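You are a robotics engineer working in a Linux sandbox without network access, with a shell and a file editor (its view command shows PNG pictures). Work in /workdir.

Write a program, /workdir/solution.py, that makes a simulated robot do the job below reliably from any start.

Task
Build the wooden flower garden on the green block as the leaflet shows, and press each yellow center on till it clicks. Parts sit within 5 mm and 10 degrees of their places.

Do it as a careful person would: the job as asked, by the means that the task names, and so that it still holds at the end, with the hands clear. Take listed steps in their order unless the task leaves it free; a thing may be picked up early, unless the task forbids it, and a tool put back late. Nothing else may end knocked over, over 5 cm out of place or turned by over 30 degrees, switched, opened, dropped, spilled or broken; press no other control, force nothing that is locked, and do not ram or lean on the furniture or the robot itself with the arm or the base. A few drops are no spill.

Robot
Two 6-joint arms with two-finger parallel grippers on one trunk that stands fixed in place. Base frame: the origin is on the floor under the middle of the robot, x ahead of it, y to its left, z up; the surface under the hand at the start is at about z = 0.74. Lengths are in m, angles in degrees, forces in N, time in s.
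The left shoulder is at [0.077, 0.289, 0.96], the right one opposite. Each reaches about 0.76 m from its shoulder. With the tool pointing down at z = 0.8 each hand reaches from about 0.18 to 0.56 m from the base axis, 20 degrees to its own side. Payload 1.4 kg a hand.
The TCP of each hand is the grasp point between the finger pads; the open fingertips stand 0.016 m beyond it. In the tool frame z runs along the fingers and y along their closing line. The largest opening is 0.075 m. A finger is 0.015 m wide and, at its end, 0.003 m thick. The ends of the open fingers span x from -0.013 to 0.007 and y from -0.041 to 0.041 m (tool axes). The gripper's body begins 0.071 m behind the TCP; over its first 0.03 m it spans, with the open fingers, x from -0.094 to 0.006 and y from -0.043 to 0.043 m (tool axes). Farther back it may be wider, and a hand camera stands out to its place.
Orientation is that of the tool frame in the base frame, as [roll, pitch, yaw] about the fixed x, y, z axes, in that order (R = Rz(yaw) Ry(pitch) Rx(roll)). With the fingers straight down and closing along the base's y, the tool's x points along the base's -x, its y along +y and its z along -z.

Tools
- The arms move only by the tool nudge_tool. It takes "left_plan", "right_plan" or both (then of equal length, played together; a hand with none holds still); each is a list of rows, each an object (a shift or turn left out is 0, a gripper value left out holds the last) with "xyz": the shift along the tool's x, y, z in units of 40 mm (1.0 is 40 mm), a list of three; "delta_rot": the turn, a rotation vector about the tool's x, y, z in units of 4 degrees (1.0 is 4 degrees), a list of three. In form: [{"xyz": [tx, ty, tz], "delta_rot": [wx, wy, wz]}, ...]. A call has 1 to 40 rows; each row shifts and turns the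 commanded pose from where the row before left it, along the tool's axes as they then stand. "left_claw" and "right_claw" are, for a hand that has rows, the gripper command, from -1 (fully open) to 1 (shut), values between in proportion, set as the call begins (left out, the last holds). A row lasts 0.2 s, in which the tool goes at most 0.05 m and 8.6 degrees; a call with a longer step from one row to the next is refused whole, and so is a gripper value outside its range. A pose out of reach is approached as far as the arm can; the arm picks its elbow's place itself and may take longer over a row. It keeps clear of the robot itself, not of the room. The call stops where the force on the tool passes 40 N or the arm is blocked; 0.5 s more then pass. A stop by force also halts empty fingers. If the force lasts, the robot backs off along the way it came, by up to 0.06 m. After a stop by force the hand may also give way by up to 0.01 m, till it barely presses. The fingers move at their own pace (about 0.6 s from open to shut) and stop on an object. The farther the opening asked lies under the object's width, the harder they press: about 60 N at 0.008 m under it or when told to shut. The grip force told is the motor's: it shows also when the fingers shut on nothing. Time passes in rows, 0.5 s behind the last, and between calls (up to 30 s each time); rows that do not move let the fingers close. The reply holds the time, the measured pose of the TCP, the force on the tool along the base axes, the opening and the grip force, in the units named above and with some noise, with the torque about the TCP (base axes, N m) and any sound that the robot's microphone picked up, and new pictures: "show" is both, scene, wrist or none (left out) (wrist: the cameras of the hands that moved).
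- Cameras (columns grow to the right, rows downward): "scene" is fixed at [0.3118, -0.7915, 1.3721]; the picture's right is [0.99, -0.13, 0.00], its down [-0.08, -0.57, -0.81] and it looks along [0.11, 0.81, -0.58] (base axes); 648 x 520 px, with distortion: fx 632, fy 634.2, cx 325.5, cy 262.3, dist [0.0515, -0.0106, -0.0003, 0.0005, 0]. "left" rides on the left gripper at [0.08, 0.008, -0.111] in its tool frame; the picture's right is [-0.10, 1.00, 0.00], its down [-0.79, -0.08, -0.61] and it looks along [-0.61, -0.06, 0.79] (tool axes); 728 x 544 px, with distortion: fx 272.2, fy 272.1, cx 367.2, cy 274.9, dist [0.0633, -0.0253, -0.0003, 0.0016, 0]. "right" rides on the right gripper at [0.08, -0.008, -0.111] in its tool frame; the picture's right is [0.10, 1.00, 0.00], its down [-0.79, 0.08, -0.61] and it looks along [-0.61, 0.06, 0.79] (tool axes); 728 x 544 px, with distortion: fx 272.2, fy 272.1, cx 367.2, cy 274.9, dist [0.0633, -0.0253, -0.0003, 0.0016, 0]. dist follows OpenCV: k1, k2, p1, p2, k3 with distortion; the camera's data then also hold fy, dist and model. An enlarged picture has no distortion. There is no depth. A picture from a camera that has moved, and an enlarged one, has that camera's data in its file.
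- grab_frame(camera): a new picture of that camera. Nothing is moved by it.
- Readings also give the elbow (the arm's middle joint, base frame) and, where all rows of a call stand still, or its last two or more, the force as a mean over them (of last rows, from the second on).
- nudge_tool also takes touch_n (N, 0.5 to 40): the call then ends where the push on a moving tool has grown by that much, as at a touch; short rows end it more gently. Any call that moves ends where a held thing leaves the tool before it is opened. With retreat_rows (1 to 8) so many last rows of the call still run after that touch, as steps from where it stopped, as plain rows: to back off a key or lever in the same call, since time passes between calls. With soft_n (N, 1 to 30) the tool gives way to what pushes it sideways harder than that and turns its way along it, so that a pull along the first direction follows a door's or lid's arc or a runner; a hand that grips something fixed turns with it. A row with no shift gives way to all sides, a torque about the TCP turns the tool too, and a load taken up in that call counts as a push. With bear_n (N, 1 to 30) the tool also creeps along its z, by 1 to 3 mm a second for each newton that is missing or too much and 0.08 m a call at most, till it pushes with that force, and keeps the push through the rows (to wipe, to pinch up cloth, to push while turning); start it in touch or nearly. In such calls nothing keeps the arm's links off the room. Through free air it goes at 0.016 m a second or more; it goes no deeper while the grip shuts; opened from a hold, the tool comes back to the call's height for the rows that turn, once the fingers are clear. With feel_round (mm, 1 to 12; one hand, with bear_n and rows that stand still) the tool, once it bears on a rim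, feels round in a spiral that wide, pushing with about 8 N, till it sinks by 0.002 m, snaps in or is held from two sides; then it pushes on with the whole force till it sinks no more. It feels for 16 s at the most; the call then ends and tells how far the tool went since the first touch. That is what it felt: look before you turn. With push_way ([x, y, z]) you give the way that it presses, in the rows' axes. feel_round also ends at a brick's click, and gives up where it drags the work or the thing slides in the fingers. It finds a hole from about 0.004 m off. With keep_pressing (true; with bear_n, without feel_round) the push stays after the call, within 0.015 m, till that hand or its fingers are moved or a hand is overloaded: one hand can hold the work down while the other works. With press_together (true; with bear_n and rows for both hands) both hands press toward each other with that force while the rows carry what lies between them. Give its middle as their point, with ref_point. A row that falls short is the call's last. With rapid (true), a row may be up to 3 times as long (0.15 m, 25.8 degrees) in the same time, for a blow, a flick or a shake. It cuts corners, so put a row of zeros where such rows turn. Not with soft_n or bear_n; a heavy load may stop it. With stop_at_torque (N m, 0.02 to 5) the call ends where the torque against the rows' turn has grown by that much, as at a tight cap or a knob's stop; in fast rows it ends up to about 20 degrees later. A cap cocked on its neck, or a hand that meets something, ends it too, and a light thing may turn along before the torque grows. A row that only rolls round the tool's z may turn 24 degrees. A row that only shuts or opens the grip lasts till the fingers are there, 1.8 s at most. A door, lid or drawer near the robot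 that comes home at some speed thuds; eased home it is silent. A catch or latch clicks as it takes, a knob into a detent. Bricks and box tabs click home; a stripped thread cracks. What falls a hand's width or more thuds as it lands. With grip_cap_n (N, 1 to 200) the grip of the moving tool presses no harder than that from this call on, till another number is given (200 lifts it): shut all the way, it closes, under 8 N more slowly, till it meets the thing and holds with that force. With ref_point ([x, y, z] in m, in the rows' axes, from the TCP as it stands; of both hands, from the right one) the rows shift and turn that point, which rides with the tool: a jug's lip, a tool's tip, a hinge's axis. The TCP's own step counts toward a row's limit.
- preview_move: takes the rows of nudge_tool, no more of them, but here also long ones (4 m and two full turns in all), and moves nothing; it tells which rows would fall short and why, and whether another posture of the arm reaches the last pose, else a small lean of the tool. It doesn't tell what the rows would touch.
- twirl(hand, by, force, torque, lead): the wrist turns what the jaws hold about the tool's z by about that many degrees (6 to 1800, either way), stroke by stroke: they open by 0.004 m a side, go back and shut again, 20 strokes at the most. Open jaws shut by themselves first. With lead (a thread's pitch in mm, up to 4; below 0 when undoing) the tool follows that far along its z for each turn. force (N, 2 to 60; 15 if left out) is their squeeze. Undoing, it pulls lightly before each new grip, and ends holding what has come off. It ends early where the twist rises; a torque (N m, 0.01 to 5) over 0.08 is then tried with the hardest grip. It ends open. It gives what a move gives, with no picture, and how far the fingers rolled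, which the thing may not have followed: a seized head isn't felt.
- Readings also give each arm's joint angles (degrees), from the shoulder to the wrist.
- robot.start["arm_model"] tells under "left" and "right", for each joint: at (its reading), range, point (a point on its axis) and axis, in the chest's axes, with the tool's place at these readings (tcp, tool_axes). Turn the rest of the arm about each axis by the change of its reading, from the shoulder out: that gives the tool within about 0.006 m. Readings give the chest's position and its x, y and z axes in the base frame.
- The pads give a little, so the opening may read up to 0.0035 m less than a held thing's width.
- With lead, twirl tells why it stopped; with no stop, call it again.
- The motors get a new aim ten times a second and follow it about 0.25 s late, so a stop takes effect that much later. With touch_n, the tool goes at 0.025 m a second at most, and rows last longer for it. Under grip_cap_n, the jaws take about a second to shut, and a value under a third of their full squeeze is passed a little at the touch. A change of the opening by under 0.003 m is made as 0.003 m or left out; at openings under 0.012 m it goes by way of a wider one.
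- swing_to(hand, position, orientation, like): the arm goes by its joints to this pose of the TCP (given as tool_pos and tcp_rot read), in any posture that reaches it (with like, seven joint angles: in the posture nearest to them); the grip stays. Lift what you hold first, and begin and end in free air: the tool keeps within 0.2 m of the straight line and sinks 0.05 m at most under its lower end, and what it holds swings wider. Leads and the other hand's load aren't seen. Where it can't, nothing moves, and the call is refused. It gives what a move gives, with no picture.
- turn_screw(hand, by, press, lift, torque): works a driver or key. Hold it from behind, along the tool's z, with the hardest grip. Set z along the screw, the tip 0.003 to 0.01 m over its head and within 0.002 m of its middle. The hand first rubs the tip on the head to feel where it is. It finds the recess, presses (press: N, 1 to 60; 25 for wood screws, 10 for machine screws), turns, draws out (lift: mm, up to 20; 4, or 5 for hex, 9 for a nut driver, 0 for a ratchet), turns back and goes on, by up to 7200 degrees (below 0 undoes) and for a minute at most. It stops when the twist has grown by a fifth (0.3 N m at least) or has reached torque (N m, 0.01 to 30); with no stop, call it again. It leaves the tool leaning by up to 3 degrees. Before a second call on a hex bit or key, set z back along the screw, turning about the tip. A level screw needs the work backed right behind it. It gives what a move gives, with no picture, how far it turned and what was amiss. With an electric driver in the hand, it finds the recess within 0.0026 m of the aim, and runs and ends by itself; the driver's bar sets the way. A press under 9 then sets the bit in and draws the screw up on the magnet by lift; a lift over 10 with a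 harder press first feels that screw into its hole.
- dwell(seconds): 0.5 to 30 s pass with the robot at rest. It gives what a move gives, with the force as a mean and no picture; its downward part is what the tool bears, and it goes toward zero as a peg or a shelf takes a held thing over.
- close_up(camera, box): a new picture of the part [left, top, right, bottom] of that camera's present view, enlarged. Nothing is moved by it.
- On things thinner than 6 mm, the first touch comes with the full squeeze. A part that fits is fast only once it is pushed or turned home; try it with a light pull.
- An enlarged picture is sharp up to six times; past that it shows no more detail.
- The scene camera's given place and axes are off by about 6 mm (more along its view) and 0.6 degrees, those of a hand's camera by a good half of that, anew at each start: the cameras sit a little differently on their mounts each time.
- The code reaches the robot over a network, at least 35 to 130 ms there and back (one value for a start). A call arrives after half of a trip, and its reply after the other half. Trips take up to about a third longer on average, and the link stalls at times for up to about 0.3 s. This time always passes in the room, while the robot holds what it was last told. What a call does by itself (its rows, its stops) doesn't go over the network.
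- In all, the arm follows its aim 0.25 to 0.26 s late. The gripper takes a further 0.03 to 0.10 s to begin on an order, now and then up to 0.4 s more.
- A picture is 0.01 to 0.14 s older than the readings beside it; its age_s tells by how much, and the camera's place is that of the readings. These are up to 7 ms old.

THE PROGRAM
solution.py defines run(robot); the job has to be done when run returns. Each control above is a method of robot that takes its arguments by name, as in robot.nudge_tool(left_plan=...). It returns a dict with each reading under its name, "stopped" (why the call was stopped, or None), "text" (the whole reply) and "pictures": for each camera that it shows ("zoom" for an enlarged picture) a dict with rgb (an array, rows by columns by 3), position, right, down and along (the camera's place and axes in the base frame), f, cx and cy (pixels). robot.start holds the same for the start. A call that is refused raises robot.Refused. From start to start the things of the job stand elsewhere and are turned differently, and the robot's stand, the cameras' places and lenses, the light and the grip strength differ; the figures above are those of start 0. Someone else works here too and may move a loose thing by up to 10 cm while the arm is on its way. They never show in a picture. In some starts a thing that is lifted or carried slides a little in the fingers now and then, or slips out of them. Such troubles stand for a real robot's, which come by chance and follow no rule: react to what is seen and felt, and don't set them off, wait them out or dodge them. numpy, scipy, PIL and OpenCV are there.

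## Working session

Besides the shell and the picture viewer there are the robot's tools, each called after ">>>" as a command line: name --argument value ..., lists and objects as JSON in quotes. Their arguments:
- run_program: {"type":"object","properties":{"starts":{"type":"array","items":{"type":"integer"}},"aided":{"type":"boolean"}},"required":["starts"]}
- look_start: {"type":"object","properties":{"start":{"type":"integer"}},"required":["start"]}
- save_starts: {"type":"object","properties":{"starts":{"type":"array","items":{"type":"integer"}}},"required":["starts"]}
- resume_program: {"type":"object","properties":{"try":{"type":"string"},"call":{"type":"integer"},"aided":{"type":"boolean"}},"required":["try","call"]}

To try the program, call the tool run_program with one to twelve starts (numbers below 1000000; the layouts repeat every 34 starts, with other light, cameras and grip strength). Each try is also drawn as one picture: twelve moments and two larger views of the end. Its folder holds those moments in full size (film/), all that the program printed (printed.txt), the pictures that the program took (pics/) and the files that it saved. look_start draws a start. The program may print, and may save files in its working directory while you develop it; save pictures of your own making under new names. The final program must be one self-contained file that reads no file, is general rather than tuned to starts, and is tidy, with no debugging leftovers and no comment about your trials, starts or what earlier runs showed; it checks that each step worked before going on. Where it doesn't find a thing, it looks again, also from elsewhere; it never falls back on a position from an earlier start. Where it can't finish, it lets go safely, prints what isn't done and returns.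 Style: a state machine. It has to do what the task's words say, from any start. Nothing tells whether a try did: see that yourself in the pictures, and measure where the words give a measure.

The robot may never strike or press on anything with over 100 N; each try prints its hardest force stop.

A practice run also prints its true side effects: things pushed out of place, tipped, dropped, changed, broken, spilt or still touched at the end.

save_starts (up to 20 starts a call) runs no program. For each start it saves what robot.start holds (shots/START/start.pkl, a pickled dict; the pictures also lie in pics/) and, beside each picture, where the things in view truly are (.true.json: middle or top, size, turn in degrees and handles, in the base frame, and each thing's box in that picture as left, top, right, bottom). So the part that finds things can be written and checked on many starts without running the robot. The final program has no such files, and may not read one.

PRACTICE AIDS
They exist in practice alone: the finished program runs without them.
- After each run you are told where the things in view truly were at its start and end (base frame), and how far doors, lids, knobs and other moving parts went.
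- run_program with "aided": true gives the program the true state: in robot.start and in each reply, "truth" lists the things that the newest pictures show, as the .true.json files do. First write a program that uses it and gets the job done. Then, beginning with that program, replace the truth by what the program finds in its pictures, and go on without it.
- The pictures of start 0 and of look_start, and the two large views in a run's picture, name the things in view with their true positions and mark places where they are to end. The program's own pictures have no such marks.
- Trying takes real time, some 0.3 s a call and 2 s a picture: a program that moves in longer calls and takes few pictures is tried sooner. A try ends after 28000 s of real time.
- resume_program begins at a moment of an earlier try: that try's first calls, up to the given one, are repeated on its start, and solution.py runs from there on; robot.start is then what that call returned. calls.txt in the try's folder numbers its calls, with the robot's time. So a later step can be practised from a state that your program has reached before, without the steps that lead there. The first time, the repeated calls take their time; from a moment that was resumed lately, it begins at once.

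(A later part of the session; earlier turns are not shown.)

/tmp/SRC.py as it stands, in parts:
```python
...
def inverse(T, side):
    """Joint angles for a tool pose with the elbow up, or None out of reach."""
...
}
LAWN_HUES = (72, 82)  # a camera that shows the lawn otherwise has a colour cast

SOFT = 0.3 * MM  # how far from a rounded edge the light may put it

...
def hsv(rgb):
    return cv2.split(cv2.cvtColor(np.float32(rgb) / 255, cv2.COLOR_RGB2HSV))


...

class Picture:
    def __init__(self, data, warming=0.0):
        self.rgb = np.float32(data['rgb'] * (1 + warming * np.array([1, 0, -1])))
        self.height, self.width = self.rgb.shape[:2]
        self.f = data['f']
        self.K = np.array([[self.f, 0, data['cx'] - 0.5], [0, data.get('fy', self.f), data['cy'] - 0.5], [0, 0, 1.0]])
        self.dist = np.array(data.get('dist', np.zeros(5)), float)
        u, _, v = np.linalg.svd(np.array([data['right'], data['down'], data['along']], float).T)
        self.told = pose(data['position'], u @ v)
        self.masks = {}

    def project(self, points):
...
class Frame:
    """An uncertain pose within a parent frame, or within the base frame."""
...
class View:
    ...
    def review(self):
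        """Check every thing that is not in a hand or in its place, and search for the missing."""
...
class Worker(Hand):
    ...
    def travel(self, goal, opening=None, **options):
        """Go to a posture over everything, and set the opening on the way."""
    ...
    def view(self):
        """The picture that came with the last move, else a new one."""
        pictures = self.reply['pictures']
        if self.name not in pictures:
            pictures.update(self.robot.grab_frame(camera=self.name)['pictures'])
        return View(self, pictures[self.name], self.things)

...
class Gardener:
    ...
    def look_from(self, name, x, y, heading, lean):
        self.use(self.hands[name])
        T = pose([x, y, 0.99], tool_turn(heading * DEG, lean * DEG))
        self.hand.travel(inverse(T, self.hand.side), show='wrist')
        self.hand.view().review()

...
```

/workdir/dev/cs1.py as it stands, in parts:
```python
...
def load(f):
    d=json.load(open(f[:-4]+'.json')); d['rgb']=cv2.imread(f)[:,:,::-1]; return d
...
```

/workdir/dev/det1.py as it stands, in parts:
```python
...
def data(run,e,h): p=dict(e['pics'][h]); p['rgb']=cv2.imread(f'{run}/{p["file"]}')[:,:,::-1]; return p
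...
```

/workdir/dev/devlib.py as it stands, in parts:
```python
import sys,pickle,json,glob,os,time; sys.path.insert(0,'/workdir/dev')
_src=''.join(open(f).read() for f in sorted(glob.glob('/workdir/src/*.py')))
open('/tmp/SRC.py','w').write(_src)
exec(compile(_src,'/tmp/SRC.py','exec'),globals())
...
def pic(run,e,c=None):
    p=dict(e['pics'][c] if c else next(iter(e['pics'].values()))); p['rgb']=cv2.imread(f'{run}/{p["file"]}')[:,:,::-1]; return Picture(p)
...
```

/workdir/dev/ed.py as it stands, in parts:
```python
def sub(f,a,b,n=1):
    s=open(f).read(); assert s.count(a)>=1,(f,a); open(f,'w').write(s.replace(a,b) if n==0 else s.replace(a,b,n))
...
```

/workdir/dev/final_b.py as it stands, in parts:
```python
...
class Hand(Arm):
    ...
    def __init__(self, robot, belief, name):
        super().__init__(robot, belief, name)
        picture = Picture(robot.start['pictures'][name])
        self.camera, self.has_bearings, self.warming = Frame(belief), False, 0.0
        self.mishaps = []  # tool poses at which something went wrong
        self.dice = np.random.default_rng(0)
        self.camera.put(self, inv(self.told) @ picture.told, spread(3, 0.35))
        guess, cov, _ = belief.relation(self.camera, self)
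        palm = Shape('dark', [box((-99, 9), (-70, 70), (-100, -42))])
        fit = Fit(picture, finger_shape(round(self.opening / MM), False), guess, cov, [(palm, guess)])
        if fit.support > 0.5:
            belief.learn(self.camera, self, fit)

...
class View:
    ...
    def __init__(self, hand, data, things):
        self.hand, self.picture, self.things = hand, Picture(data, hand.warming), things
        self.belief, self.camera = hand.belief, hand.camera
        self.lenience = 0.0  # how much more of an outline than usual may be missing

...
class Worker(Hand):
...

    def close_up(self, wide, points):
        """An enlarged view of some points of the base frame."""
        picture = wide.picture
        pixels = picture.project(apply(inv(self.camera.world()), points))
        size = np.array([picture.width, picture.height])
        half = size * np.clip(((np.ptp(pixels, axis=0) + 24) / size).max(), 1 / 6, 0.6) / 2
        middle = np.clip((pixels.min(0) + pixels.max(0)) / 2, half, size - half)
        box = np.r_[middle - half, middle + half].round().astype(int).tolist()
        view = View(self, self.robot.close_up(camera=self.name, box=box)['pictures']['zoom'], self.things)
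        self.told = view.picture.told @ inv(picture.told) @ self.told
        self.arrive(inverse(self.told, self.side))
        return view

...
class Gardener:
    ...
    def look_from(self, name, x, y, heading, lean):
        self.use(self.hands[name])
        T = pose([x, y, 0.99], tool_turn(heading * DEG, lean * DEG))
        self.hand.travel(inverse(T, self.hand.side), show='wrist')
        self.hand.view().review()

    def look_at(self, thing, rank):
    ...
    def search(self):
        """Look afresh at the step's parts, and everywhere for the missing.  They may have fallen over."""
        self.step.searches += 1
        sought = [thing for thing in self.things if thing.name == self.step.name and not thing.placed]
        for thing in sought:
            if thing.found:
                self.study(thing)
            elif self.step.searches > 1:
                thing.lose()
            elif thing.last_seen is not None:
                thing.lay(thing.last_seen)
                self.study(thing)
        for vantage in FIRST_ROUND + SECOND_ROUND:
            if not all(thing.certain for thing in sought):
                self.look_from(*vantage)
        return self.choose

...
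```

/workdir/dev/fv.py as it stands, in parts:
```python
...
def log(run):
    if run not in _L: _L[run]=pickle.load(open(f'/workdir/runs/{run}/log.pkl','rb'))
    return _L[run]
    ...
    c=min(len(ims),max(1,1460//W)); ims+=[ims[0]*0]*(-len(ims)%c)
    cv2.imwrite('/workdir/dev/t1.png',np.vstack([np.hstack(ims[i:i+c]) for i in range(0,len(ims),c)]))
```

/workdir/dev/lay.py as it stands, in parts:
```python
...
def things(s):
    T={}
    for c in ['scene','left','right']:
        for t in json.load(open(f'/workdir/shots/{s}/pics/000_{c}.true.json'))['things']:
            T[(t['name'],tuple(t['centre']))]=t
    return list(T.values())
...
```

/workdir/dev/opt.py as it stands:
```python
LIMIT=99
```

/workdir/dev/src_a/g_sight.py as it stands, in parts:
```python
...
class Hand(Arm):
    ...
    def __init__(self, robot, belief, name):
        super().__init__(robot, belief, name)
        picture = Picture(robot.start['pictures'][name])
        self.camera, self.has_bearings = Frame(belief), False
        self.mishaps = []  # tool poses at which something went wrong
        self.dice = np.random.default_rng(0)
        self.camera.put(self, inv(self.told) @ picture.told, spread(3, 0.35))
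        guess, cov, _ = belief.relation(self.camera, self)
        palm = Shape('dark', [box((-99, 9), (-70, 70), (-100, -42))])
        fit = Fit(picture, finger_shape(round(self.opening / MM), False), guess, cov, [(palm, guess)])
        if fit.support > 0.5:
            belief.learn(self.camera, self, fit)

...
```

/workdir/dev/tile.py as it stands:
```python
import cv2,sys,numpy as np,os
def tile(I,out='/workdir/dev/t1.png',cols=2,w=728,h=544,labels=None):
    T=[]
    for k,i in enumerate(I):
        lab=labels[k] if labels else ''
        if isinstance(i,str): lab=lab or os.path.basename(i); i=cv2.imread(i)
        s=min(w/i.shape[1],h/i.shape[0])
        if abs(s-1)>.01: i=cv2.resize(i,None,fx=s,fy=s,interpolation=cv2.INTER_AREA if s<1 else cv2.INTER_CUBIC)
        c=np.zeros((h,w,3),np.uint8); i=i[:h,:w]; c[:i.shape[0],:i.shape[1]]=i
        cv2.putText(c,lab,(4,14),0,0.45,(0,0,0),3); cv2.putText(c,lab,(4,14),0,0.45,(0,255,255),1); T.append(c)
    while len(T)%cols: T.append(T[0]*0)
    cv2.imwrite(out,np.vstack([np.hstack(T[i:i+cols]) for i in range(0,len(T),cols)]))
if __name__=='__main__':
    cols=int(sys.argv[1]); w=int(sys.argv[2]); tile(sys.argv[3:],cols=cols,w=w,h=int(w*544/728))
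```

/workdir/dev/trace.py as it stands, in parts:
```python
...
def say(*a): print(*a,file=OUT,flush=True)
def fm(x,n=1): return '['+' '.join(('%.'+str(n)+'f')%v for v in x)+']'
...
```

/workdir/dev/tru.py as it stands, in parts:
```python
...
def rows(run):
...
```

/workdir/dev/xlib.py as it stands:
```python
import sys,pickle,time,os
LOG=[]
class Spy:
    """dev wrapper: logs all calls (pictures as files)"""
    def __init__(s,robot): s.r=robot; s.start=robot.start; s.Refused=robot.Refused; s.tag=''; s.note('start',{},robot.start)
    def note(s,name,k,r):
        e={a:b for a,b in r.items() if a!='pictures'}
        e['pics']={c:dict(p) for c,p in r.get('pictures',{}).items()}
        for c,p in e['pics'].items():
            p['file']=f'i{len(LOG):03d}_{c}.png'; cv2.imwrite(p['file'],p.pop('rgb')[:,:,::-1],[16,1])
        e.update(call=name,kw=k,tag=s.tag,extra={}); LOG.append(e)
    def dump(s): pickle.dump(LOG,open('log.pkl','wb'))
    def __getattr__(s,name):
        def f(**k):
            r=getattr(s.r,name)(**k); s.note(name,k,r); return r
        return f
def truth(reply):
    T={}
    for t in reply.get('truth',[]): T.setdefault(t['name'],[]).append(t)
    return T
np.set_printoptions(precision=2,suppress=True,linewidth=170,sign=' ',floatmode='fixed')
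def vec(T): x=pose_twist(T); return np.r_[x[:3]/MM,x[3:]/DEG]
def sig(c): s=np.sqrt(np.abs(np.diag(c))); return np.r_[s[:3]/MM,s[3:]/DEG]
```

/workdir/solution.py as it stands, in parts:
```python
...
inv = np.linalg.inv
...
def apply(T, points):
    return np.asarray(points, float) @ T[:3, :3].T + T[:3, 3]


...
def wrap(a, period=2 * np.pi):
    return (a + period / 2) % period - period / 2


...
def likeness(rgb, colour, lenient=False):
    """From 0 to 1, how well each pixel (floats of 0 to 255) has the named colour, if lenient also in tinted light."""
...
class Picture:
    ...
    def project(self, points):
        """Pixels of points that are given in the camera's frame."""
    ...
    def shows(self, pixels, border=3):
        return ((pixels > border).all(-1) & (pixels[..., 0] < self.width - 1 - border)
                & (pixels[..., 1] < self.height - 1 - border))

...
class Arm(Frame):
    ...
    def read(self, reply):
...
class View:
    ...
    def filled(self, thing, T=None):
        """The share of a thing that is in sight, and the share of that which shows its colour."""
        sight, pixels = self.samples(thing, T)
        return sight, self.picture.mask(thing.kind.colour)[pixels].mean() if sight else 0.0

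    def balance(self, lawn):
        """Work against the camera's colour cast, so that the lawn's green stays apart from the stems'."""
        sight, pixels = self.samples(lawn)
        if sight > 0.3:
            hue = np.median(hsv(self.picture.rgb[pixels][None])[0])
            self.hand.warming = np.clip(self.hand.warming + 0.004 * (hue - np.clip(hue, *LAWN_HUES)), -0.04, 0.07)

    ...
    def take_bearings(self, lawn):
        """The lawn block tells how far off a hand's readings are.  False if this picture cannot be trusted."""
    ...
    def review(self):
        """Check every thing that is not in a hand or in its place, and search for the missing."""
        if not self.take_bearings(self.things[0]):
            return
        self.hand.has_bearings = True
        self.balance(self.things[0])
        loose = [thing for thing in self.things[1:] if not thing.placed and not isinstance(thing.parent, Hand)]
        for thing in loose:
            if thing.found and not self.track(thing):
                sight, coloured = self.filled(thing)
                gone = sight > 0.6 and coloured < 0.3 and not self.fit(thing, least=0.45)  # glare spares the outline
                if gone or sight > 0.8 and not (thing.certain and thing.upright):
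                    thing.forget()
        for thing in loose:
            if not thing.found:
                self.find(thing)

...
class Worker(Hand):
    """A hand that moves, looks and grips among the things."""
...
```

```bash
cd /workdir && export OMP_NUM_THREADS=1 && rm -rf dev/src_b && cp -r src dev/src_b && cat dev/ed.py && PYTHONPATH=. python3 - <<'E'
from dev.ed import *
sub(C,'''LAWN_HUES = (72, 82)  # a camera that shows the lawn otherwise has a colour cast
''','''LAWN_HUES = (72, 82)  # a camera that shows the lawn otherwise has a colour cast
LAWN_TINT = np.array([0.86, 1, 0.52])  # its red, green and blue without one
''')
sub(C,'''class Picture:
    def __init__(self, data, warming=0.0):
        self.rgb = np.float32(data['rgb'] * (1 + warming * np.array([1, 0, -1])))
''','''def untinting(rgb):
    """Gains of red, green and blue that undo a strong colour cast, taking the most of what is greenish for lawn."""
    hue, sat, value = hsv(cv2.blur(rgb, (3, 3)))
    greenish = np.uint8((hue > 44) & (hue < 145) & (sat > 0.28) & (value > 0.2))
    count, patches, stats, _ = cv2.connectedComponentsWithStats(cv2.erode(greenish, np.ones((5, 5), np.uint8)))
    if count < 2:
        return np.ones(3)
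    lawn = patches == 1 + np.bincount(patches.ravel(), value.ravel() ** 2)[1:].argmax()
    gains = LAWN_TINT / np.median(rgb[lawn], 0)
    return np.ones(3) if LAWN_HUES[0] - 8 < np.median(hue[lawn]) < LAWN_HUES[1] + 6 else gains / gains[1]


class Picture:
    def __init__(self, data, gains=1.0):
        self.rgb = np.float32(data['rgb'] * gains)
''')
E
cat > dev/cs4.py <<'E'
from devlib import *
# pose-free cast estimate on the first survey pictures of many runs, plain and under made-up casts
runs=sorted(glob.glob('/workdir/runs/04[0-8]_*')); rows=[]
for r in runs:
    for cam in ('right','left'):
        fs=sorted(glob.glob(f'{r}/pics/*_{cam}.png'))[1:4]
        for k,f in enumerate(fs):
            if int(os.path.basename(f)[:3])>25: continue
            rgb=np.ascontiguousarray(cv2.imread(f)[:,:,::-1]); g0=untinting(rgb); out=[]
            for cast in ((.75,1,1.2),(1.28,1,.82),(.8,1,.85),(.65,1,1.3)):
                g=untinting(np.uint8(np.clip(rgb*np.array(cast),0,255))); out.append(g*cast/g0)
            rows.append((f,g0,out))
            e=np.abs(np.array(out)-1).max(1)
            if (g0!=1).any() or e.max()>.14: print(f[14:],g0,e)
print(len(rows)); print(np.percentile(np.abs(np.array([r[2] for r in rows])-1).max(2),[50,90,99],axis=0))
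E
python3 dev/cs4.py | tail -50
```

```text
def sub(f,a,b,n=1):
    s=open(f).read(); assert s.count(a)>=1,(f,a); open(f,'w').write(s.replace(a,b) if n==0 else s.replace(a,b,n))
def cut(f,a,b,new):
    s=open(f).read(); i=s.index(a); j=s.index(b,i) if b else len(s); open(f,'w').write(s[:i]+new+s[j:])
A,B,C,D,E,F,G,H,I,J=['/workdir/src/'+n+'.py' for n in 'a_geometry b_shapes c_vision d_belief e_arm f_things g_sight h_plan i_crew j_machine'.split()]
046_start306/pics/014_left.png [ 1.18  1.00  0.94] [ 0.00  0.12  0.32  0.14]
046_start307/pics/015_left.png [ 1.00  1.00  1.00] [ 0.02  0.04  0.30  0.04]
046_start308/pics/002_right.png [ 1.00  1.00  1.00] [ 0.10  0.11  0.20  0.10]
046_start308/pics/004_right.png [ 1.00  1.00  1.00] [ 0.08  0.08  0.20  0.08]
046_start308/pics/006_right.png [ 1.00  1.00  1.00] [ 0.05  0.06  0.20  0.05]
046_start308/pics/012_left.png [ 1.00  1.00  1.00] [ 0.13  0.43  0.20  0.15]
046_start308/pics/013_left.png [ 1.00  1.00  1.00] [ 0.07  0.07  0.20  0.08]
046_start308/pics/015_left.png [ 1.00  1.00  1.00] [ 0.02  0.01  0.20  0.01]
047_start411/pics/012_left.png [ 1.00  1.00  1.00] [ 0.17  0.17  0.17  0.17]
047_start411/pics/013_left.png [ 1.00  1.00  1.00] [ 0.13  0.12  0.20  0.11]
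047_start411/pics/015_left.png [ 1.00  1.00  1.00] [ 0.08  0.05  0.20  0.10]
047_start412/pics/002_right.png [ 1.00  1.00  1.00] [ 0.14  0.11  0.20  0.14]
047_start412/pics/004_right.png [ 1.00  1.00  1.00] [ 0.11  0.08  0.20  0.10]
047_start412/pics/006_right.png [ 1.00  1.00  1.00] [ 0.09  0.06  0.20  0.09]
047_start412/pics/012_left.png [ 1.00  1.00  1.00] [ 0.12  0.12  0.20  0.11]
047_start412/pics/014_left.png [ 1.00  1.00  1.00] [ 0.10  0.10  0.20  0.10]
047_start412/pics/015_left.png [ 1.00  1.00  1.00] [ 0.11  0.13  0.33  0.13]
047_start413/pics/006_right.png [ 1.00  1.00  1.00] [ 0.09  0.09  0.10  0.35]
047_start413/pics/015_left.png [ 1.00  1.00  1.00] [ 0.09  0.09  0.20  0.26]
047_start414/pics/015_left.png [ 1.00  1.00  1.00] [ 0.05  0.08  0.20  0.06]
047_start415/pics/002_right.png [ 1.09  1.00  0.94] [ 0.01  0.01  0.27  0.12]
047_start415/pics/004_right.png [ 1.00  1.00  1.00] [ 0.07  0.08  0.30  0.49]
047_start415/pics/006_right.png [ 1.00  1.00  1.00] [ 0.09  0.09  0.20  0.48]
047_start415/pics/012_left.png [ 1.00  1.00  1.00] [ 0.02  0.02  0.20  0.02]
047_start415/pics/013_left.png [ 1.00  1.00  1.00] [ 0.04  0.03  0.32  0.04]
047_start415/pics/015_left.png [ 1.00  1.00  1.00] [ 0.03  0.02  0.38  0.03]
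047_start416/pics/004_right.png [ 1.00  1.00  1.00] [ 0.10  0.09  0.20  0.05]
047_start416/pics/015_left.png [ 1.00  1.00  1.00] [ 0.10  0.09  0.20  0.11]
048_start417/pics/002_right.png [ 1.00  1.00  1.00] [ 0.13  0.13  0.20  0.12]
048_start417/pics/004_right.png [ 1.00  1.00  1.00] [ 0.12  0.11  0.20  0.12]
048_start417/pics/006_right.png [ 1.00  1.00  1.00] [ 0.08  0.09  0.20  0.10]
048_start417/pics/012_left.png [ 1.00  1.00  1.00] [ 0.15  0.15  0.20  0.15]
048_start417/pics/013_left.png [ 1.00  1.00  1.00] [ 0.14  0.13  0.20  0.14]
048_start417/pics/015_left.png [ 1.00  1.00  1.00] [ 0.12  0.11  0.20  0.12]
048_start418/pics/002_right.png [ 1.00  1.00  1.00] [ 0.06  0.06  0.20  0.05]
048_start418/pics/004_right.png [ 1.00  1.00  1.00] [ 0.06  0.05  0.20  0.06]
048_start418/pics/006_right.png [ 1.00  1.00  1.00] [ 0.07  0.05  0.20  0.05]
048_start418/pics/012_left.png [ 1.35  1.00  0.83] [ 0.55  0.05  0.01  1.02]
048_start418/pics/013_left.png [ 1.35  1.00  0.84] [ 0.45  0.05  0.01  1.00]
048_start418/pics/015_left.png [ 1.36  1.00  0.83] [ 0.38  0.06  0.01  0.79]
048_start419/pics/015_left.png [ 1.00  1.00  1.00] [ 0.09  0.08  0.20  0.09]
048_start420/pics/002_right.png [ 1.00  1.00  1.00] [ 0.10  0.09  0.20  0.11]
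048_start420/pics/004_right.png [ 1.11  1.00  0.99] [ 0.00  0.02  0.28  0.01]
048_start420/pics/015_left.png [ 1.00  1.00  1.00] [ 0.06  0.06  0.20  0.05]
048_start421/pics/014_left.png [ 1.00  1.00  1.00] [ 0.08  0.09  0.20  0.08]
048_start422/pics/015_left.png [ 1.00  1.00  1.00] [ 0.03  0.04  0.20  0.05]
210
[[ 0.06  0.06  0.20  0.06]
 [ 0.12  0.11  0.27  0.14]
 [ 0.36  0.18  0.33  0.77]]
```

```bash
cd /workdir && export OMP_NUM_THREADS=1 && diff <(cat dev/src_b/*.py) <(cat src/*.py) | head -50; PYTHONPATH=. python3 - <<'E'
from dev.ed import *
cut(C,'def untinting(rgb):','class Picture:','''def untinting(rgb):
    """Gains of red, green and blue that give the most striking greenish patch of a picture the lawn's usual tint."""
    hue, sat, value = hsv(cv2.blur(rgb, (3, 3)))
    greenish = np.uint8((hue > 44) & (hue < 145) & (sat > 0.28) & (value > 0.2))
    count, patches = cv2.connectedComponents(cv2.erode(greenish, np.ones((5, 5), np.uint8)))
    if count < 2:
        return np.ones(3)
    best = 1 + np.bincount(patches.ravel(), value.ravel() ** 2)[1:].argmax()
    gains = LAWN_TINT / np.maximum(np.median(rgb[patches == best], 0), 1)
    return gains / gains[1]


''')
sub(G,'''        self.camera, self.has_bearings, self.warming = Frame(belief), False, 0.0
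''','''        self.camera, self.has_bearings = Frame(belief), False
        self.gains, self.warming = np.ones(3), 0.0  # against a strong colour cast, and against what is left of one
''')
sub(G,'''        self.hand, self.picture, self.things = hand, Picture(data, hand.warming), things
''','''        self.hand, self.things = hand, things
        self.picture = Picture(data, hand.gains * (1 + hand.warming * np.array([1, 0, -1])))
''')
sub(I,'''    def close_up(self, wide, points):''','''    def look_round(self):
        """Review the things.  If this camera has never made out the lawn, its colour cast may be to blame."""
        self.view().review()
        if not self.has_bearings:
            self.gains = untinting(self.view().picture.rgb)
            self.view().review()
        if not self.has_bearings:
            self.gains = np.ones(3)

    def close_up(self, wide, points):''')
sub(J,'''        self.hand.travel(inverse(T, self.hand.side), show='wrist')
        self.hand.view().review()
''','''        self.hand.travel(inverse(T, self.hand.side), show='wrist')
        self.hand.look_round()
''')
sub(J,'''            if not all(thing.certain for thing in sought):
                self.look_from(*vantage)
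''','''            if not (all(thing.certain for thing in sought) and self.hands[vantage[0]].has_bearings):
                self.look_from(*vantage)
''')
E
diff <(cat dev/src_b/*.py) <(cat src/*.py); cat dev/mk.sh; python3 - <<'E'
import pickle
for n in (418,1041,1030,1026): print(n,pickle.load(open(f'/workdir/shots/{n}/start.pkl','rb'))['right_tool_pos'])
E
```

```text
344a345
> LAWN_TINT = np.array([0.86, 1, 0.52])  # its red, green and blue without one
373a375,386
> def untinting(rgb):
>     """Gains of red, green and blue that undo a strong colour cast, taking the most of what is greenish for lawn."""
>     hue, sat, value = hsv(cv2.blur(rgb, (3, 3)))
>     greenish = np.uint8((hue > 44) & (hue < 145) & (sat > 0.28) & (value > 0.2))
>     count, patches, stats, _ = cv2.connectedComponentsWithStats(cv2.erode(greenish, np.ones((5, 5), np.uint8)))
>     if count < 2:
>         return np.ones(3)
>     lawn = patches == 1 + np.bincount(patches.ravel(), value.ravel() ** 2)[1:].argmax()
>     gains = LAWN_TINT / np.median(rgb[lawn], 0)
>     return np.ones(3) if LAWN_HUES[0] - 8 < np.median(hue[lawn]) < LAWN_HUES[1] + 6 else gains / gains[1]
> 
> 
375,376c388,389
<     def __init__(self, data, warming=0.0):
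<         self.rgb = np.float32(data['rgb'] * (1 + warming * np.array([1, 0, -1])))
---
>     def __init__(self, data, gains=1.0):
>         self.rgb = np.float32(data['rgb'] * gains)
344a345
> LAWN_TINT = np.array([0.86, 1, 0.52])  # its red, green and blue without one
373a375,386
> def untinting(rgb):
>     """Gains of red, green and blue that give the most striking greenish patch of a picture the lawn's usual tint."""
>     hue, sat, value = hsv(cv2.blur(rgb, (3, 3)))
>     greenish = np.uint8((hue > 44) & (hue < 145) & (sat > 0.28) & (value > 0.2))
>     count, patches = cv2.connectedComponents(cv2.erode(greenish, np.ones((5, 5), np.uint8)))
>     if count < 2:
>         return np.ones(3)
>     best = 1 + np.bincount(patches.ravel(), value.ravel() ** 2)[1:].argmax()
>     gains = LAWN_TINT / np.maximum(np.median(rgb[patches == best], 0), 1)
>     return gains / gains[1]
> 
> 
375,376c388,389
<     def __init__(self, data, warming=0.0):
<         self.rgb = np.float32(data['rgb'] * (1 + warming * np.array([1, 0, -1])))
---
>     def __init__(self, data, gains=1.0):
>         self.rgb = np.float32(data['rgb'] * gains)
956c969,970
<         self.camera, self.has_bearings, self.warming = Frame(belief), False, 0.0
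---
>         self.camera, self.has_bearings = Frame(belief), False
>         self.gains, self.warming = np.ones(3), 0.0  # against a strong colour cast, and against what is left of one
980c994,995
<         self.hand, self.picture, self.things = hand, Picture(data, hand.warming), things
---
>         self.hand, self.things = hand, things
>         self.picture = Picture(data, hand.gains * (1 + hand.warming * np.array([1, 0, -1])))
1620a1636,1644
>     def look_round(self):
>         """Review the things.  If this camera has never made out the lawn, its colour cast may be to blame."""
>         self.view().review()
>         if not self.has_bearings:
>             self.gains = untinting(self.view().picture.rgb)
>             self.view().review()
>         if not self.has_bearings:
>             self.gains = np.ones(3)
> 
1713c1737
<         self.hand.view().review()
---
>         self.hand.look_round()
1912c1936
<             if not all(thing.certain for thing in sought):
---
>             if not (all(thing.certain for thing in sought) and self.hands[vantage[0]].has_bearings):
#!/bin/sh
cd /workdir; cat src/*.py dev/xlib.py "$@" > solution.py
418 [0.2727, -0.4434, 0.9608]
1041 [0.3291, -0.2161, 0.9639]
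1030 [0.3143, -0.1161, 0.9632]
1026 [0.3403, -0.1993, 0.9638]
```

```bash
cd /workdir && export OMP_NUM_THREADS=1 && PYTHONPATH=. python3 - <<'E'
from dev.ed import *
sub(G,'''        if not self.take_bearings(self.things[0]):
            return
        self.hand.has_bearings = True
        self.balance(self.things[0])
''','''        lawn = self.things[0]
        if not self.take_bearings(lawn) or not self.hand.has_bearings and self.filled(lawn)[1] < 0.6:
            return
        self.hand.has_bearings = True
        self.balance(lawn)
''')
E
cat > dev/cast.py <<'E'
# dev: made-up colour casts for the right camera, keyed by the start pose
CASTS={0.3143:(0.88,1,1.08),0.3403:(1.2,1,0.86)}
_note=Spy.note
def note(s,name,k,r):
    cast=CASTS.get(round(s.start['right_tool_pos'][0],4))
    for c,p in r.get('pictures',{}).items():
        if cast and (c=='right' or c=='zoom' and k.get('camera')=='right'): p['rgb']=np.uint8(np.clip(p['rgb']*np.array(cast),0,255))
    _note(s,name,k,r)
Spy.note=note
_lr=Worker.look_round
def lr(self):
    _lr(self); say('    =round',self.name,self.has_bearings,fm(self.gains,2),'%.3f'%self.warming,''.join('.?#P'[int(t.found)+int(t.certain)+int(t.placed)] for t in self.things))
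Worker.look_round=lr
E
awk 'length>120' src/*.py; cat src/*.py > /tmp/c.py && python3 -m pyflakes /tmp/c.py 2>/dev/null; timeout 500 python3 dev/mock.py 2 2>&1 | tail -5; sh dev/mk.sh dev/trace.py dev/opt.py dev/cast.py; python3 -c "import ast;ast.parse(open('/workdir/solution.py').read())"
```

```text
Not put on: center
calls 346 sim 698 real 253
[('lon', 0, 28, -18), ('mid', 75, 28, -18), ('sho', -75, 28, -18), ('fen', -35, -34, -17), ('pin', -75, 28, 67), ('pur', 1, 28, 132), ('red', 75, 28, 97), ('toa', 76, -31, -18), ('lea', -75, 28, 25), ('lea', 75, 28, 55), ('lea', 0, 28, 90), ('cen', -75, 28, 76), ('cen', -13, 43, 111), ('cen', 76, 28, 106)]
```

```bash
cd /workdir && export OMP_NUM_THREADS=1 && rm -rf /tmp/old && mkdir -p /tmp/old && cp dev/*.py /tmp/old/ && sed -i "s#/workdir/src/#/workdir/dev/src_b/#; s#/tmp/SRC.py#/tmp/SRC_old.py#g; s#'/workdir/dev')#'/tmp/old')#" /tmp/old/devlib.py && tail -15 dev/mock.py && (nohup python3 /tmp/old/mock.py 2 > /tmp/old/out.txt 2>&1 &) ; grep -c "CASTS" solution.py
```

```text
                    if n=='lawn' and abs(d[0])<.11 and abs(d[1])<.05: floor=max(floor,.748)
                    if 'stem' in n and norm(d[:2])<.02 and t[0][-4:] in('leaf','ssom','nter'): floor=max(floor,o[2,3]+(STEM_HEIGHTS[n[:-5]]-{'leaf':60,'ssom':18,'nter':9}[t[0][-4:]])*MM)
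                if W[2,3]<floor:
                    if W[2,3]<floor-.02 and t[0]=='center': text='heard: snap'
                    T=shifted(s.T[h],min(floor-t[1][2,3],0)*UP); q=inverse(T,side)
                t[1]=T@L
            s.q[h],s.T[h]=q,T
        s.t+=.5
        return s.reply([h] if show else (),text)
if __name__=='__main__':
    n=int(sys.argv[1]); d=f'/workdir/runs/mock{n}'; shutil.rmtree(d,ignore_errors=True); os.makedirs(d); os.chdir(d)
    hook=None
    if len(sys.argv)>2: exec(open(sys.argv[2]).read())
    m=Mock(n,hook); t0=time.time(); runpy.run_path('/workdir/solution.py')['run'](m)
    print('calls',m.n,'sim %.0f real %.0f'%(m.t,time.time()-t0)); print([(n[:3],*np.int32(np.round(apply(inv(m.th[0][1]),T[:3,3])/MM)).tolist()) for n,T in m.th[2:]])
2
```

>>> run_program --starts '[418,1041,1030,1026]' --aided true

```text
start 418: the program ran to its end; ended at 891 s after 545 calls; force stops 0; side effects: none; picture: runs/052_start418/film.png
truly, at the start (base frame, m): lawn block middle [0.388, -0.031, 0.753], turned -104.0 degrees; short stem middle [0.497, -0.303, 0.797], turned -154.0 degrees; leaf pair middle [0.342, 0.181, 0.744], turned 83.0 degrees; pink blossom middle [0.521, 0.292, 0.744], turned 30.0 degrees; long stem middle [0.542, -0.282, 0.83], turned -154.0 degrees; leaf pair middle [0.297, 0.331, 0.744], turned -92.0 degrees; purple blossom middle [0.603, 0.168, 0.744], turned -52.0 degrees; middling stem middle [0.452, -0.325, 0.812], turned -154.0 degrees; leaf pair middle [0.507, -0.049, 0.744], turned 117.0 degrees; red blossom middle [0.635, 0.038, 0.744], turned 101.0 degrees; picket fence middle [0.456, -0.274, 0.776], turned -154.0 degrees; wooden toadstool middle [0.509, 0.041, 0.766], turned -75.0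 degrees; flower center middle [0.52, -0.182, 0.748], turned 162.0 degrees; flower center middle [0.523, 0.171, 0.748], turned -8.0 degrees; flower center middle [0.421, 0.245, 0.748], turned -71.0 degrees; new pad middle [0.37, 0.49, 0.744], turned 180.0 degrees
truly, at the end (base frame, m): lawn block middle [0.388, -0.031, 0.753], turned -104.0 degrees; short stem middle [0.433, 0.035, 0.799], turned -100.0 degrees; leaf pair middle [0.433, 0.035, 0.795], turned 77.0 degrees; pink blossom middle [0.432, 0.035, 0.837], turned -44.0 degrees; long stem middle [0.414, -0.037, 0.832], turned -119.0 degrees; leaf pair middle [0.414, -0.037, 0.86], turned -104.0 degrees; purple blossom middle [0.413, -0.037, 0.902], turned -104.0 degrees; middling stem middle [0.397, -0.111, 0.814], turned -148.0 degrees; leaf pair middle [0.397, -0.111, 0.825], turned 76.0 degrees; red blossom middle [0.397, -0.111, 0.867], turned 76.0 degrees; picket fence middle [0.362, 0.012, 0.778], turned -104.0 degrees; wooden toadstool middle [0.339, -0.098, 0.774], turned -80.0 degrees; flower center middle [0.397, -0.111, 0.881], turned 91.0 degrees; flower center middle [0.414, -0.037, 0.916], turned 57.0 degrees; flower center middle [0.433, 0.035, 0.851], turned -99.0 degrees; worn pad middle [0.35, 0.395, 0.744], turned 180.0 degrees

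start 1041: the program ran to its end; ended at 973 s after 552 calls; force stops 0; side effects: none; picture: runs/052_start1041/film.png
truly, at the start (base frame, m): lawn block middle [0.287, -0.169, 0.753], turned 84.0 degrees; short stem middle [0.304, -0.422, 0.797], turned 154.0 degrees; leaf pair middle [0.265, 0.053, 0.744], turned -80.0 degrees; pink blossom middle [0.499, 0.004, 0.744], turned -93.0 degrees; long stem middle [0.349, -0.443, 0.83], turned 154.0 degrees; leaf pair middle [0.511, -0.179, 0.744], turned -96.0 degrees; purple blossom middle [0.416, -0.136, 0.744], turned -84.0 degrees; middling stem middle [0.259, -0.4, 0.812], turned 154.0 degrees; leaf pair middle [0.352, 0.017, 0.744], turned -164.0 degrees; red blossom middle [0.541, -0.081, 0.744], turned 120.0 degrees; picket fence middle [0.3, -0.371, 0.776], turned 154.0 degrees; wooden toadstool middle [0.515, -0.265, 0.766], turned -118.0 degrees; flower center middle [0.355, 0.168, 0.748], turned 88.0 degrees; flower center middle [0.416, 0.084, 0.748], turned 77.0 degrees; flower center middle [0.244, 0.169, 0.748], turned -35.0 degrees; stem block middle [0.291, -0.391, 0.752], turned 154.0 degrees
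truly, at the end (base frame, m): lawn block middle [0.287, -0.169, 0.753], turned 84.0 degrees; short stem middle [0.251, -0.241, 0.799], turned 157.0 degrees; leaf pair middle [0.259, -0.167, 0.86], turned -96.0 degrees; pink blossom middle [0.251, -0.241, 0.837], turned 144.0 degrees; long stem middle [0.259, -0.166, 0.832], turned -126.0 degrees; leaf pair middle [0.266, -0.092, 0.825], turned -96.0 degrees; purple blossom middle [0.259, -0.166, 0.902], turned -96.0 degrees; middling stem middle [0.267, -0.092, 0.814], turned -119.0 degrees; leaf pair middle [0.251, -0.241, 0.795], turned 84.0 degrees; red blossom middle [0.267, -0.092, 0.867], turned 143.0 degrees; picket fence middle [0.318, -0.207, 0.778], turned -96.0 degrees; wooden toadstool middle [0.326, -0.097, 0.774], turned -72.0 degrees; flower center middle [0.267, -0.092, 0.881], turned 38.0 degrees; flower center middle [0.259, -0.166, 0.916], turned 98.0 degrees; flower center middle [0.251, -0.241, 0.851], turned -8.0 degrees; stem block middle [0.291, -0.391, 0.752], turned 154.0 degrees

start 1030: the program ran to its end; ended at 873 s after 483 calls; force stops 0; side effects: none; picture: runs/052_start1030/film.png
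truly, at the start (base frame, m): lawn block middle [0.388, -0.031, 0.753], turned -104.0 degrees; short stem middle [0.497, -0.303, 0.797], turned -154.0 degrees; leaf pair middle [0.342, 0.181, 0.744], turned 83.0 degrees; pink blossom middle [0.521, 0.292, 0.744], turned 30.0 degrees; long stem middle [0.542, -0.282, 0.83], turned -154.0 degrees; leaf pair middle [0.297, 0.331, 0.744], turned -92.0 degrees; purple blossom middle [0.603, 0.168, 0.744], turned -52.0 degrees; middling stem middle [0.452, -0.325, 0.812], turned -154.0 degrees; leaf pair middle [0.507, -0.049, 0.744], turned 117.0 degrees; red blossom middle [0.635, 0.038, 0.744], turned 101.0 degrees; picket fence middle [0.456, -0.274, 0.776], turned -154.0 degrees; wooden toadstool middle [0.509, 0.041, 0.766], turned -75.0 degrees; flower center middle [0.52, -0.182, 0.748], turned 162.0 degrees; flower center middle [0.523, 0.171, 0.748], turned -8.0 degrees; flower center middle [0.421, 0.245, 0.748], turned -71.0 degrees; worn pad middle [0.35, 0.395, 0.744], turned 180.0 degrees
truly, at the end (base frame, m): lawn block middle [0.388, -0.031, 0.753], turned -104.0 degrees; short stem middle [0.433, 0.035, 0.799], turned -103.0 degrees; leaf pair middle [0.433, 0.035, 0.795], turned 76.0 degrees; pink blossom middle [0.433, 0.035, 0.837], turned -44.0 degrees; long stem middle [0.415, -0.038, 0.832], turned -119.0 degrees; leaf pair middle [0.397, -0.11, 0.825], turned -104.0 degrees; purple blossom middle [0.415, -0.038, 0.902], turned -43.0 degrees; middling stem middle [0.397, -0.111, 0.814], turned -148.0 degrees; leaf pair middle [0.415, -0.038, 0.86], turned 76.0 degrees; red blossom middle [0.397, -0.111, 0.867], turned 76.0 degrees; picket fence middle [0.361, 0.011, 0.778], turned -104.0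 degrees; wooden toadstool middle [0.34, -0.098, 0.774], turned -77.0 degrees; flower center middle [0.397, -0.111, 0.881], turned 118.0 degrees; flower center middle [0.415, -0.038, 0.916], turned 60.0 degrees; flower center middle [0.433, 0.035, 0.851], turned -98.0 degrees; worn pad middle [0.35, 0.395, 0.744], turned 180.0 degrees

start 1026: the program ran to its end; ended at 733 s after 363 calls; force stops 0; side effects: none; picture: runs/052_start1026/film.png
truly, at the start (base frame, m): lawn block middle [0.324, -0.187, 0.753], turned 105.0 degrees; short stem middle [0.403, -0.426, 0.797], turned -176.0 degrees; leaf pair middle [0.327, 0.067, 0.744], turned 145.0 degrees; pink blossom middle [0.448, 0.195, 0.744], turned 94.0 degrees; long stem middle [0.453, -0.423, 0.83], turned -176.0 degrees; leaf pair middle [0.533, 0.049, 0.744], turned 32.0 degrees; purple blossom middle [0.406, -0.013, 0.744], turned -164.0 degrees; middling stem middle [0.353, -0.429, 0.812], turned -176.0 degrees; leaf pair middle [0.542, -0.152, 0.744], turned -20.0 degrees; red blossom middle [0.457, -0.12, 0.744], turned -7.0 degrees; picket fence middle [0.375, -0.384, 0.776], turned -176.0 degrees; wooden toadstool middle [0.452, -0.268, 0.766], turned 38.0 degrees; flower center middle [0.369, 0.199, 0.748], turned 67.0 degrees; flower center middle [0.458, 0.065, 0.748], turned 17.0 degrees; flower center middle [0.496, -0.06, 0.748], turned 168.0 degrees; worn pad middle [0.3, 0.295, 0.744], turned 180.0 degrees
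truly, at the end (base frame, m): lawn block middle [0.323, -0.187, 0.753], turned 105.0 degrees; short stem middle [0.316, -0.266, 0.799], turned -134.0 degrees; leaf pair middle [0.316, -0.266, 0.795], turned 105.0 degrees; pink blossom middle [0.4, -0.008, 0.753], turned 60.0 degrees; long stem middle [0.297, -0.194, 0.832], turned -121.0 degrees; leaf pair middle [0.297, -0.194, 0.86], turned -75.0 degrees; purple blossom middle [0.406, -0.013, 0.744], turned -164.0 degrees; middling stem middle [0.277, -0.122, 0.814], turned -134.0 degrees; leaf pair middle [0.277, -0.122, 0.825], turned -75.0 degrees; red blossom middle [0.457, -0.12, 0.744], turned -7.0 degrees; picket fence middle [0.366, -0.211, 0.778], turned 105.0 degrees; wooden toadstool middle [0.334, -0.105, 0.774], turned 88.0 degrees; flower center middle [0.369, 0.199, 0.748], turned 67.0 degrees; flower center middle [0.458, 0.065, 0.748], turned 17.0 degrees; flower center middle [0.496, -0.06, 0.748], turned 168.0 degrees; new pad middle [0.32, 0.39, 0.744], turned 180.0 degrees
Not put on: pink blossom, red blossom, purple blossom, center, center, center
The last setback: the pink blossom cannot be made out
```

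```bash
cd /workdir; cat /tmp/old/out.txt; ls runs | tail -14 | tr '\n' ' '; for s in 418 1041 1030 1026; do echo == $s; grep '=round' runs/052_start$s/trace.txt | head -12; done; grep -n '^[A-Z]' runs/052_start1026/trace.txt | tail -75 | cut -c1-110
```

```text
Not put on: center
calls 346 sim 698 real 233
[('lon', 0, 28, -18), ('mid', 75, 28, -18), ('sho', -75, 28, -18), ('fen', -35, -34, -17), ('pin', -75, 28, 67), ('pur', 1, 28, 132), ('red', 75, 28, 97), ('toa', 76, -31, -18), ('lea', -75, 28, 25), ('lea', 75, 28, 55), ('lea', 0, 28, 90), ('cen', -75, 28, 76), ('cen', -13, 43, 111), ('cen', 76, 28, 106)]
048_start418 048_start419 048_start420 048_start421 048_start422 052_start1026 052_start1030 052_start1041 052_start418 mock0 mock1 mock18 mock2 mock4 == 418
    =round right True [1.00 1.00 1.00] 0.009 ?.....?...??.???
    =round right True [1.00 1.00 1.00] 0.012 #?.####?..#?.###
    =round right True [1.00 1.00 1.00] 0.012 #######?..#??###
    =round right True [1.00 1.00 1.00] 0.014 #######???##?###
    =round right True [1.00 1.00 1.00] 0.015 ############?###
    =round left True [1.35 1.00 0.83] 0.000 ################
    =round left True [1.35 1.00 0.83] 0.000 ################
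    =round left True [1.35 1.00 0.83] 0.000 ################
== 1041
    =round right True [1.00 1.00 1.00] -0.026 ?.....???.??????
    =round right True [1.00 1.00 1.00] -0.037 #?####?##.######
    =round right True [1.00 1.00 1.00] -0.040 #########.######
    =round right True [1.00 1.00 1.00] -0.040 #########?######
    =round right True [1.00 1.00 1.00] -0.040 ################
    =round left True [1.00 1.00 1.00] -0.030 ################
    =round left True [1.00 1.00 1.00] -0.040 ################
    =round left True [1.00 1.00 1.00] -0.040 ################
== 1030
    =round right True [1.22 1.00 0.93] 0.000 ?.....?...??.???
    =round right True [1.22 1.00 0.93] 0.000 #?.####...#?.###
    =round right True [1.22 1.00 0.93] 0.000 #######...#?.###
    =round right True [1.22 1.00 0.93] 0.000 #######.??##.###
    =round right True [1.22 1.00 0.93] 0.000 #######?####.###
    =round left True [1.00 1.00 1.00] 0.026 #######?####?###
    =round left True [1.00 1.00 1.00] 0.038 ############?###
    =round left True [1.00 1.00 1.00] 0.042 ################
    =round right True [1.22 1.00 0.93] -0.028 ##PPPP###PP#P###
== 1026
    =round right True [0.78 1.00 1.32] 0.000 ?......??.??.??.
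    =round right True [0.78 1.00 1.32] 0.000 #......##?##.##.
    =round right True [0.78 1.00 1.32] 0.000 #?####.#####.##.
    =round right True [0.78 1.00 1.32] 0.000 ######.#####?##.
    =round right True [0.78 1.00 1.32] 0.000 ######.########?
    =round left True [1.00 1.00 1.00] -0.027 ######?.########
    =round left True [1.00 1.00 1.00] -0.040 #######.########
    =round left True [1.00 1.00 1.00] -0.040 #######.########
    =round left True [1.00 1.00 1.00] -0.040 #######.########
    =round left True [1.00 1.00 1.00] -0.040 #######.########
    =round left True [1.00 1.00 1.00] -0.040 #######.########
    =round right True [0.78 1.00 1.32] 0.000 #######.########
218:ENTER @109 t210
228:RELEASE @116 t217
231:CHECK @118 t221
237:CHOOSE @119 t221
239:APPROACH @119 t221 short stem right lean 8 x-1 cost 0.5
243:GRIP @121 t229
255:CARRY @132 t245
256:SIGHT @133 t248
262:LINE_UP @134 t248
268:ENTER @138 t252
282:RELEASE @149 t265
285:CHECK @151 t269
291:CHOOSE @152 t269
293:APPROACH @152 t269 leaf right lean 8 x-0 cost 1.9
297:GRIP @154 t278
307:CARRY @163 t290
308:SIGHT @164 t295
316:LINE_UP @165 t295
323:ENTER @169 t299
348:RELEASE @190 t324
351:CHECK @192 t328
359:CHOOSE @193 t328
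361:APPROACH @193 t328 leaf right lean 15 x-0 cost 3.3
365:GRIP @195 t333
372:CARRY @201 t342
373:SIGHT @202 t346
381:LINE_UP @203 t346
388:ENTER @207 t350
407:RELEASE @222 t367
410:CHECK @224 t371
418:CHOOSE @225 t371
420:APPROACH @225 t371 leaf left lean 35 x11 cost 4.6
424:GRIP @228 t382
431:CARRY @234 t392
432:SIGHT @235 t397
440:LINE_UP @236 t397
449:ENTER @242 t403
482:RELEASE @271 t439
485:CHECK @273 t445
493:CHOOSE @274 t445
495:APPROACH @274 t445 pink blossom left lean 22 x-0 cost 6.1 RELAY
499:GRIP @276 t454
509:CARRY @285 t469
510:SET_DOWN @286 t472
519:CHOOSE @292 t486
521:APPROACH @292 t486 pink blossom right lean 8 x-0 cost 0.6
527:RECOVER @295 t499 the pink blossom cannot be made out
529:CHOOSE @297 t504
531:SEARCH @297 t504
551:CHOOSE @306 t536
553:APPROACH @306 t536 pink blossom right lean 8 x-0 cost 0.8
558:CHOOSE @308 t548
560:SEARCH @308 t548
574:CHOOSE @311 t560
576:APPROACH @311 t560 pink blossom right lean 8 x-0 cost 0.8
580:RECOVER @313 t566 the pink blossom cannot be made out
582:CHOOSE @315 t567
584:SEARCH @315 t567
611:CHOOSE @323 t599
613:APPROACH @323 t599 pink blossom right lean 8 x-0 cost 0.9
617:RECOVER @326 t610 the pink blossom cannot be made out
619:CHOOSE @328 t612
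621:SEARCH @328 t612
647:CHOOSE @336 t639
649:APPROACH @336 t639 pink blossom right lean 0 x0 cost 2.7
653:RECOVER @339 t651 the pink blossom cannot be made out
655:CHOOSE @341 t654
657:SEARCH @341 t654
682:CHOOSE @349 t683
684:APPROACH @349 t683 pink blossom right lean -8 x0 cost 2.9
688:RECOVER @352 t693 the pink blossom cannot be made out
690:CHOOSE @354 t696
692:SEARCH @354 t696
718:CHOOSE @362 t728
720:FINISH @362 t728
```

```bash
cd /workdir && export OMP_NUM_THREADS=1 && cat src/*.py > solution.py && rm -f dev/t1.png && cat > dev/cs5.py <<'E'
from fv import *
run='052_start1026'; L=log(run); ims=[]
for n,e in enumerate(L[:22]):
    if not e['pics'] or not n: continue
    cam=next(iter(e['pics'])); P=pic('/workdir/runs/'+run,e); t=[x for x in e.get('truth',[]) if x['name']=='purple blossom']
    g=np.array([.78,1,1.32]) if cam=='right' else np.array([.96,1,1.04]); rgb=np.float32(P.rgb*g)
    c=P.project(apply(inv(P.told),np.array([[.406,-.013,.749]])))[0]
    if not P.shows(c[None])[0]: continue
    x,y=np.int32(np.clip(c,[60,45],[668,499])); cr=rgb[y-45:y+45,x-60:x+60]; h,s,v=hsv(np.ascontiguousarray(cr)); h=wrap(h,360); m=(h<-25)&(h>-130)&(s>.15)
    if m.sum()>30: print(n,cam,m.sum(),'hue',np.percentile(h[m],[10,50,90]),'sat',np.percentile(s[m],[10,50,90]),'val',np.median(v[m]),'mask',(likeness(np.ascontiguousarray(cr),'purple')>.5).sum())
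    im=np.uint8(np.clip(cr,0,255))[:,:,::-1]; im=cv2.resize(im,(360,270),interpolation=cv2.INTER_CUBIC); cv2.putText(im,f'{n} {cam}',(4,14),0,.5,(0,255,255)); ims.append(im)
ims+=[ims[0]*0]*(-len(ims)%4)
cv2.imwrite('/workdir/dev/t1.png',np.vstack([np.hstack(ims[i:i+4]) for i in range(0,len(ims),4)]))
E
python3 dev/cs5.py
```

```text
2 right 929 hue [-111.98  -95.87  -93.34] sat [ 0.23  0.54  0.56] val 0.74541175 mask 799
3 right 1226 hue [-127.85  -97.59  -95.84] sat [ 0.16  0.51  0.56] val 0.7272941 mask 802
4 right 995 hue [-112.04  -95.08  -88.59] sat [ 0.21  0.53  0.55] val 0.7971765 mask 842
5 right 2084 hue [-97.20 -95.56 -92.46] sat [ 0.39  0.55  0.56] val 0.79200006 mask 1965
6 right 2962 hue [-102.10  -96.54  -94.51] sat [ 0.33  0.55  0.56] val 0.71435297 mask 2738
8 left 836 hue [-86.43 -80.85 -74.83] sat [ 0.30  0.49  0.51] val 0.76266664 mask 766
9 left 1548 hue [-86.18 -80.62 -78.34] sat [ 0.33  0.50  0.51] val 0.7952941 mask 1449
10 left 548 hue [-90.81 -82.39 -77.27] sat [ 0.26  0.51  0.53] val 0.6892549 mask 491
11 left 3172 hue [-89.97 -80.61 -79.32] sat [ 0.40  0.51  0.52] val 0.7381961 mask 3026
12 left 543 hue [-93.62 -83.15 -79.41] sat [ 0.24  0.51  0.54] val 0.6974118 mask 481
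13 left 797 hue [-87.14 -80.67 -76.09] sat [ 0.30  0.49  0.51] val 0.78713727 mask 734
15 right 3611 hue [-100.58  -96.66  -89.71] sat [ 0.35  0.55  0.57] val 0.65741175 mask 3337
```

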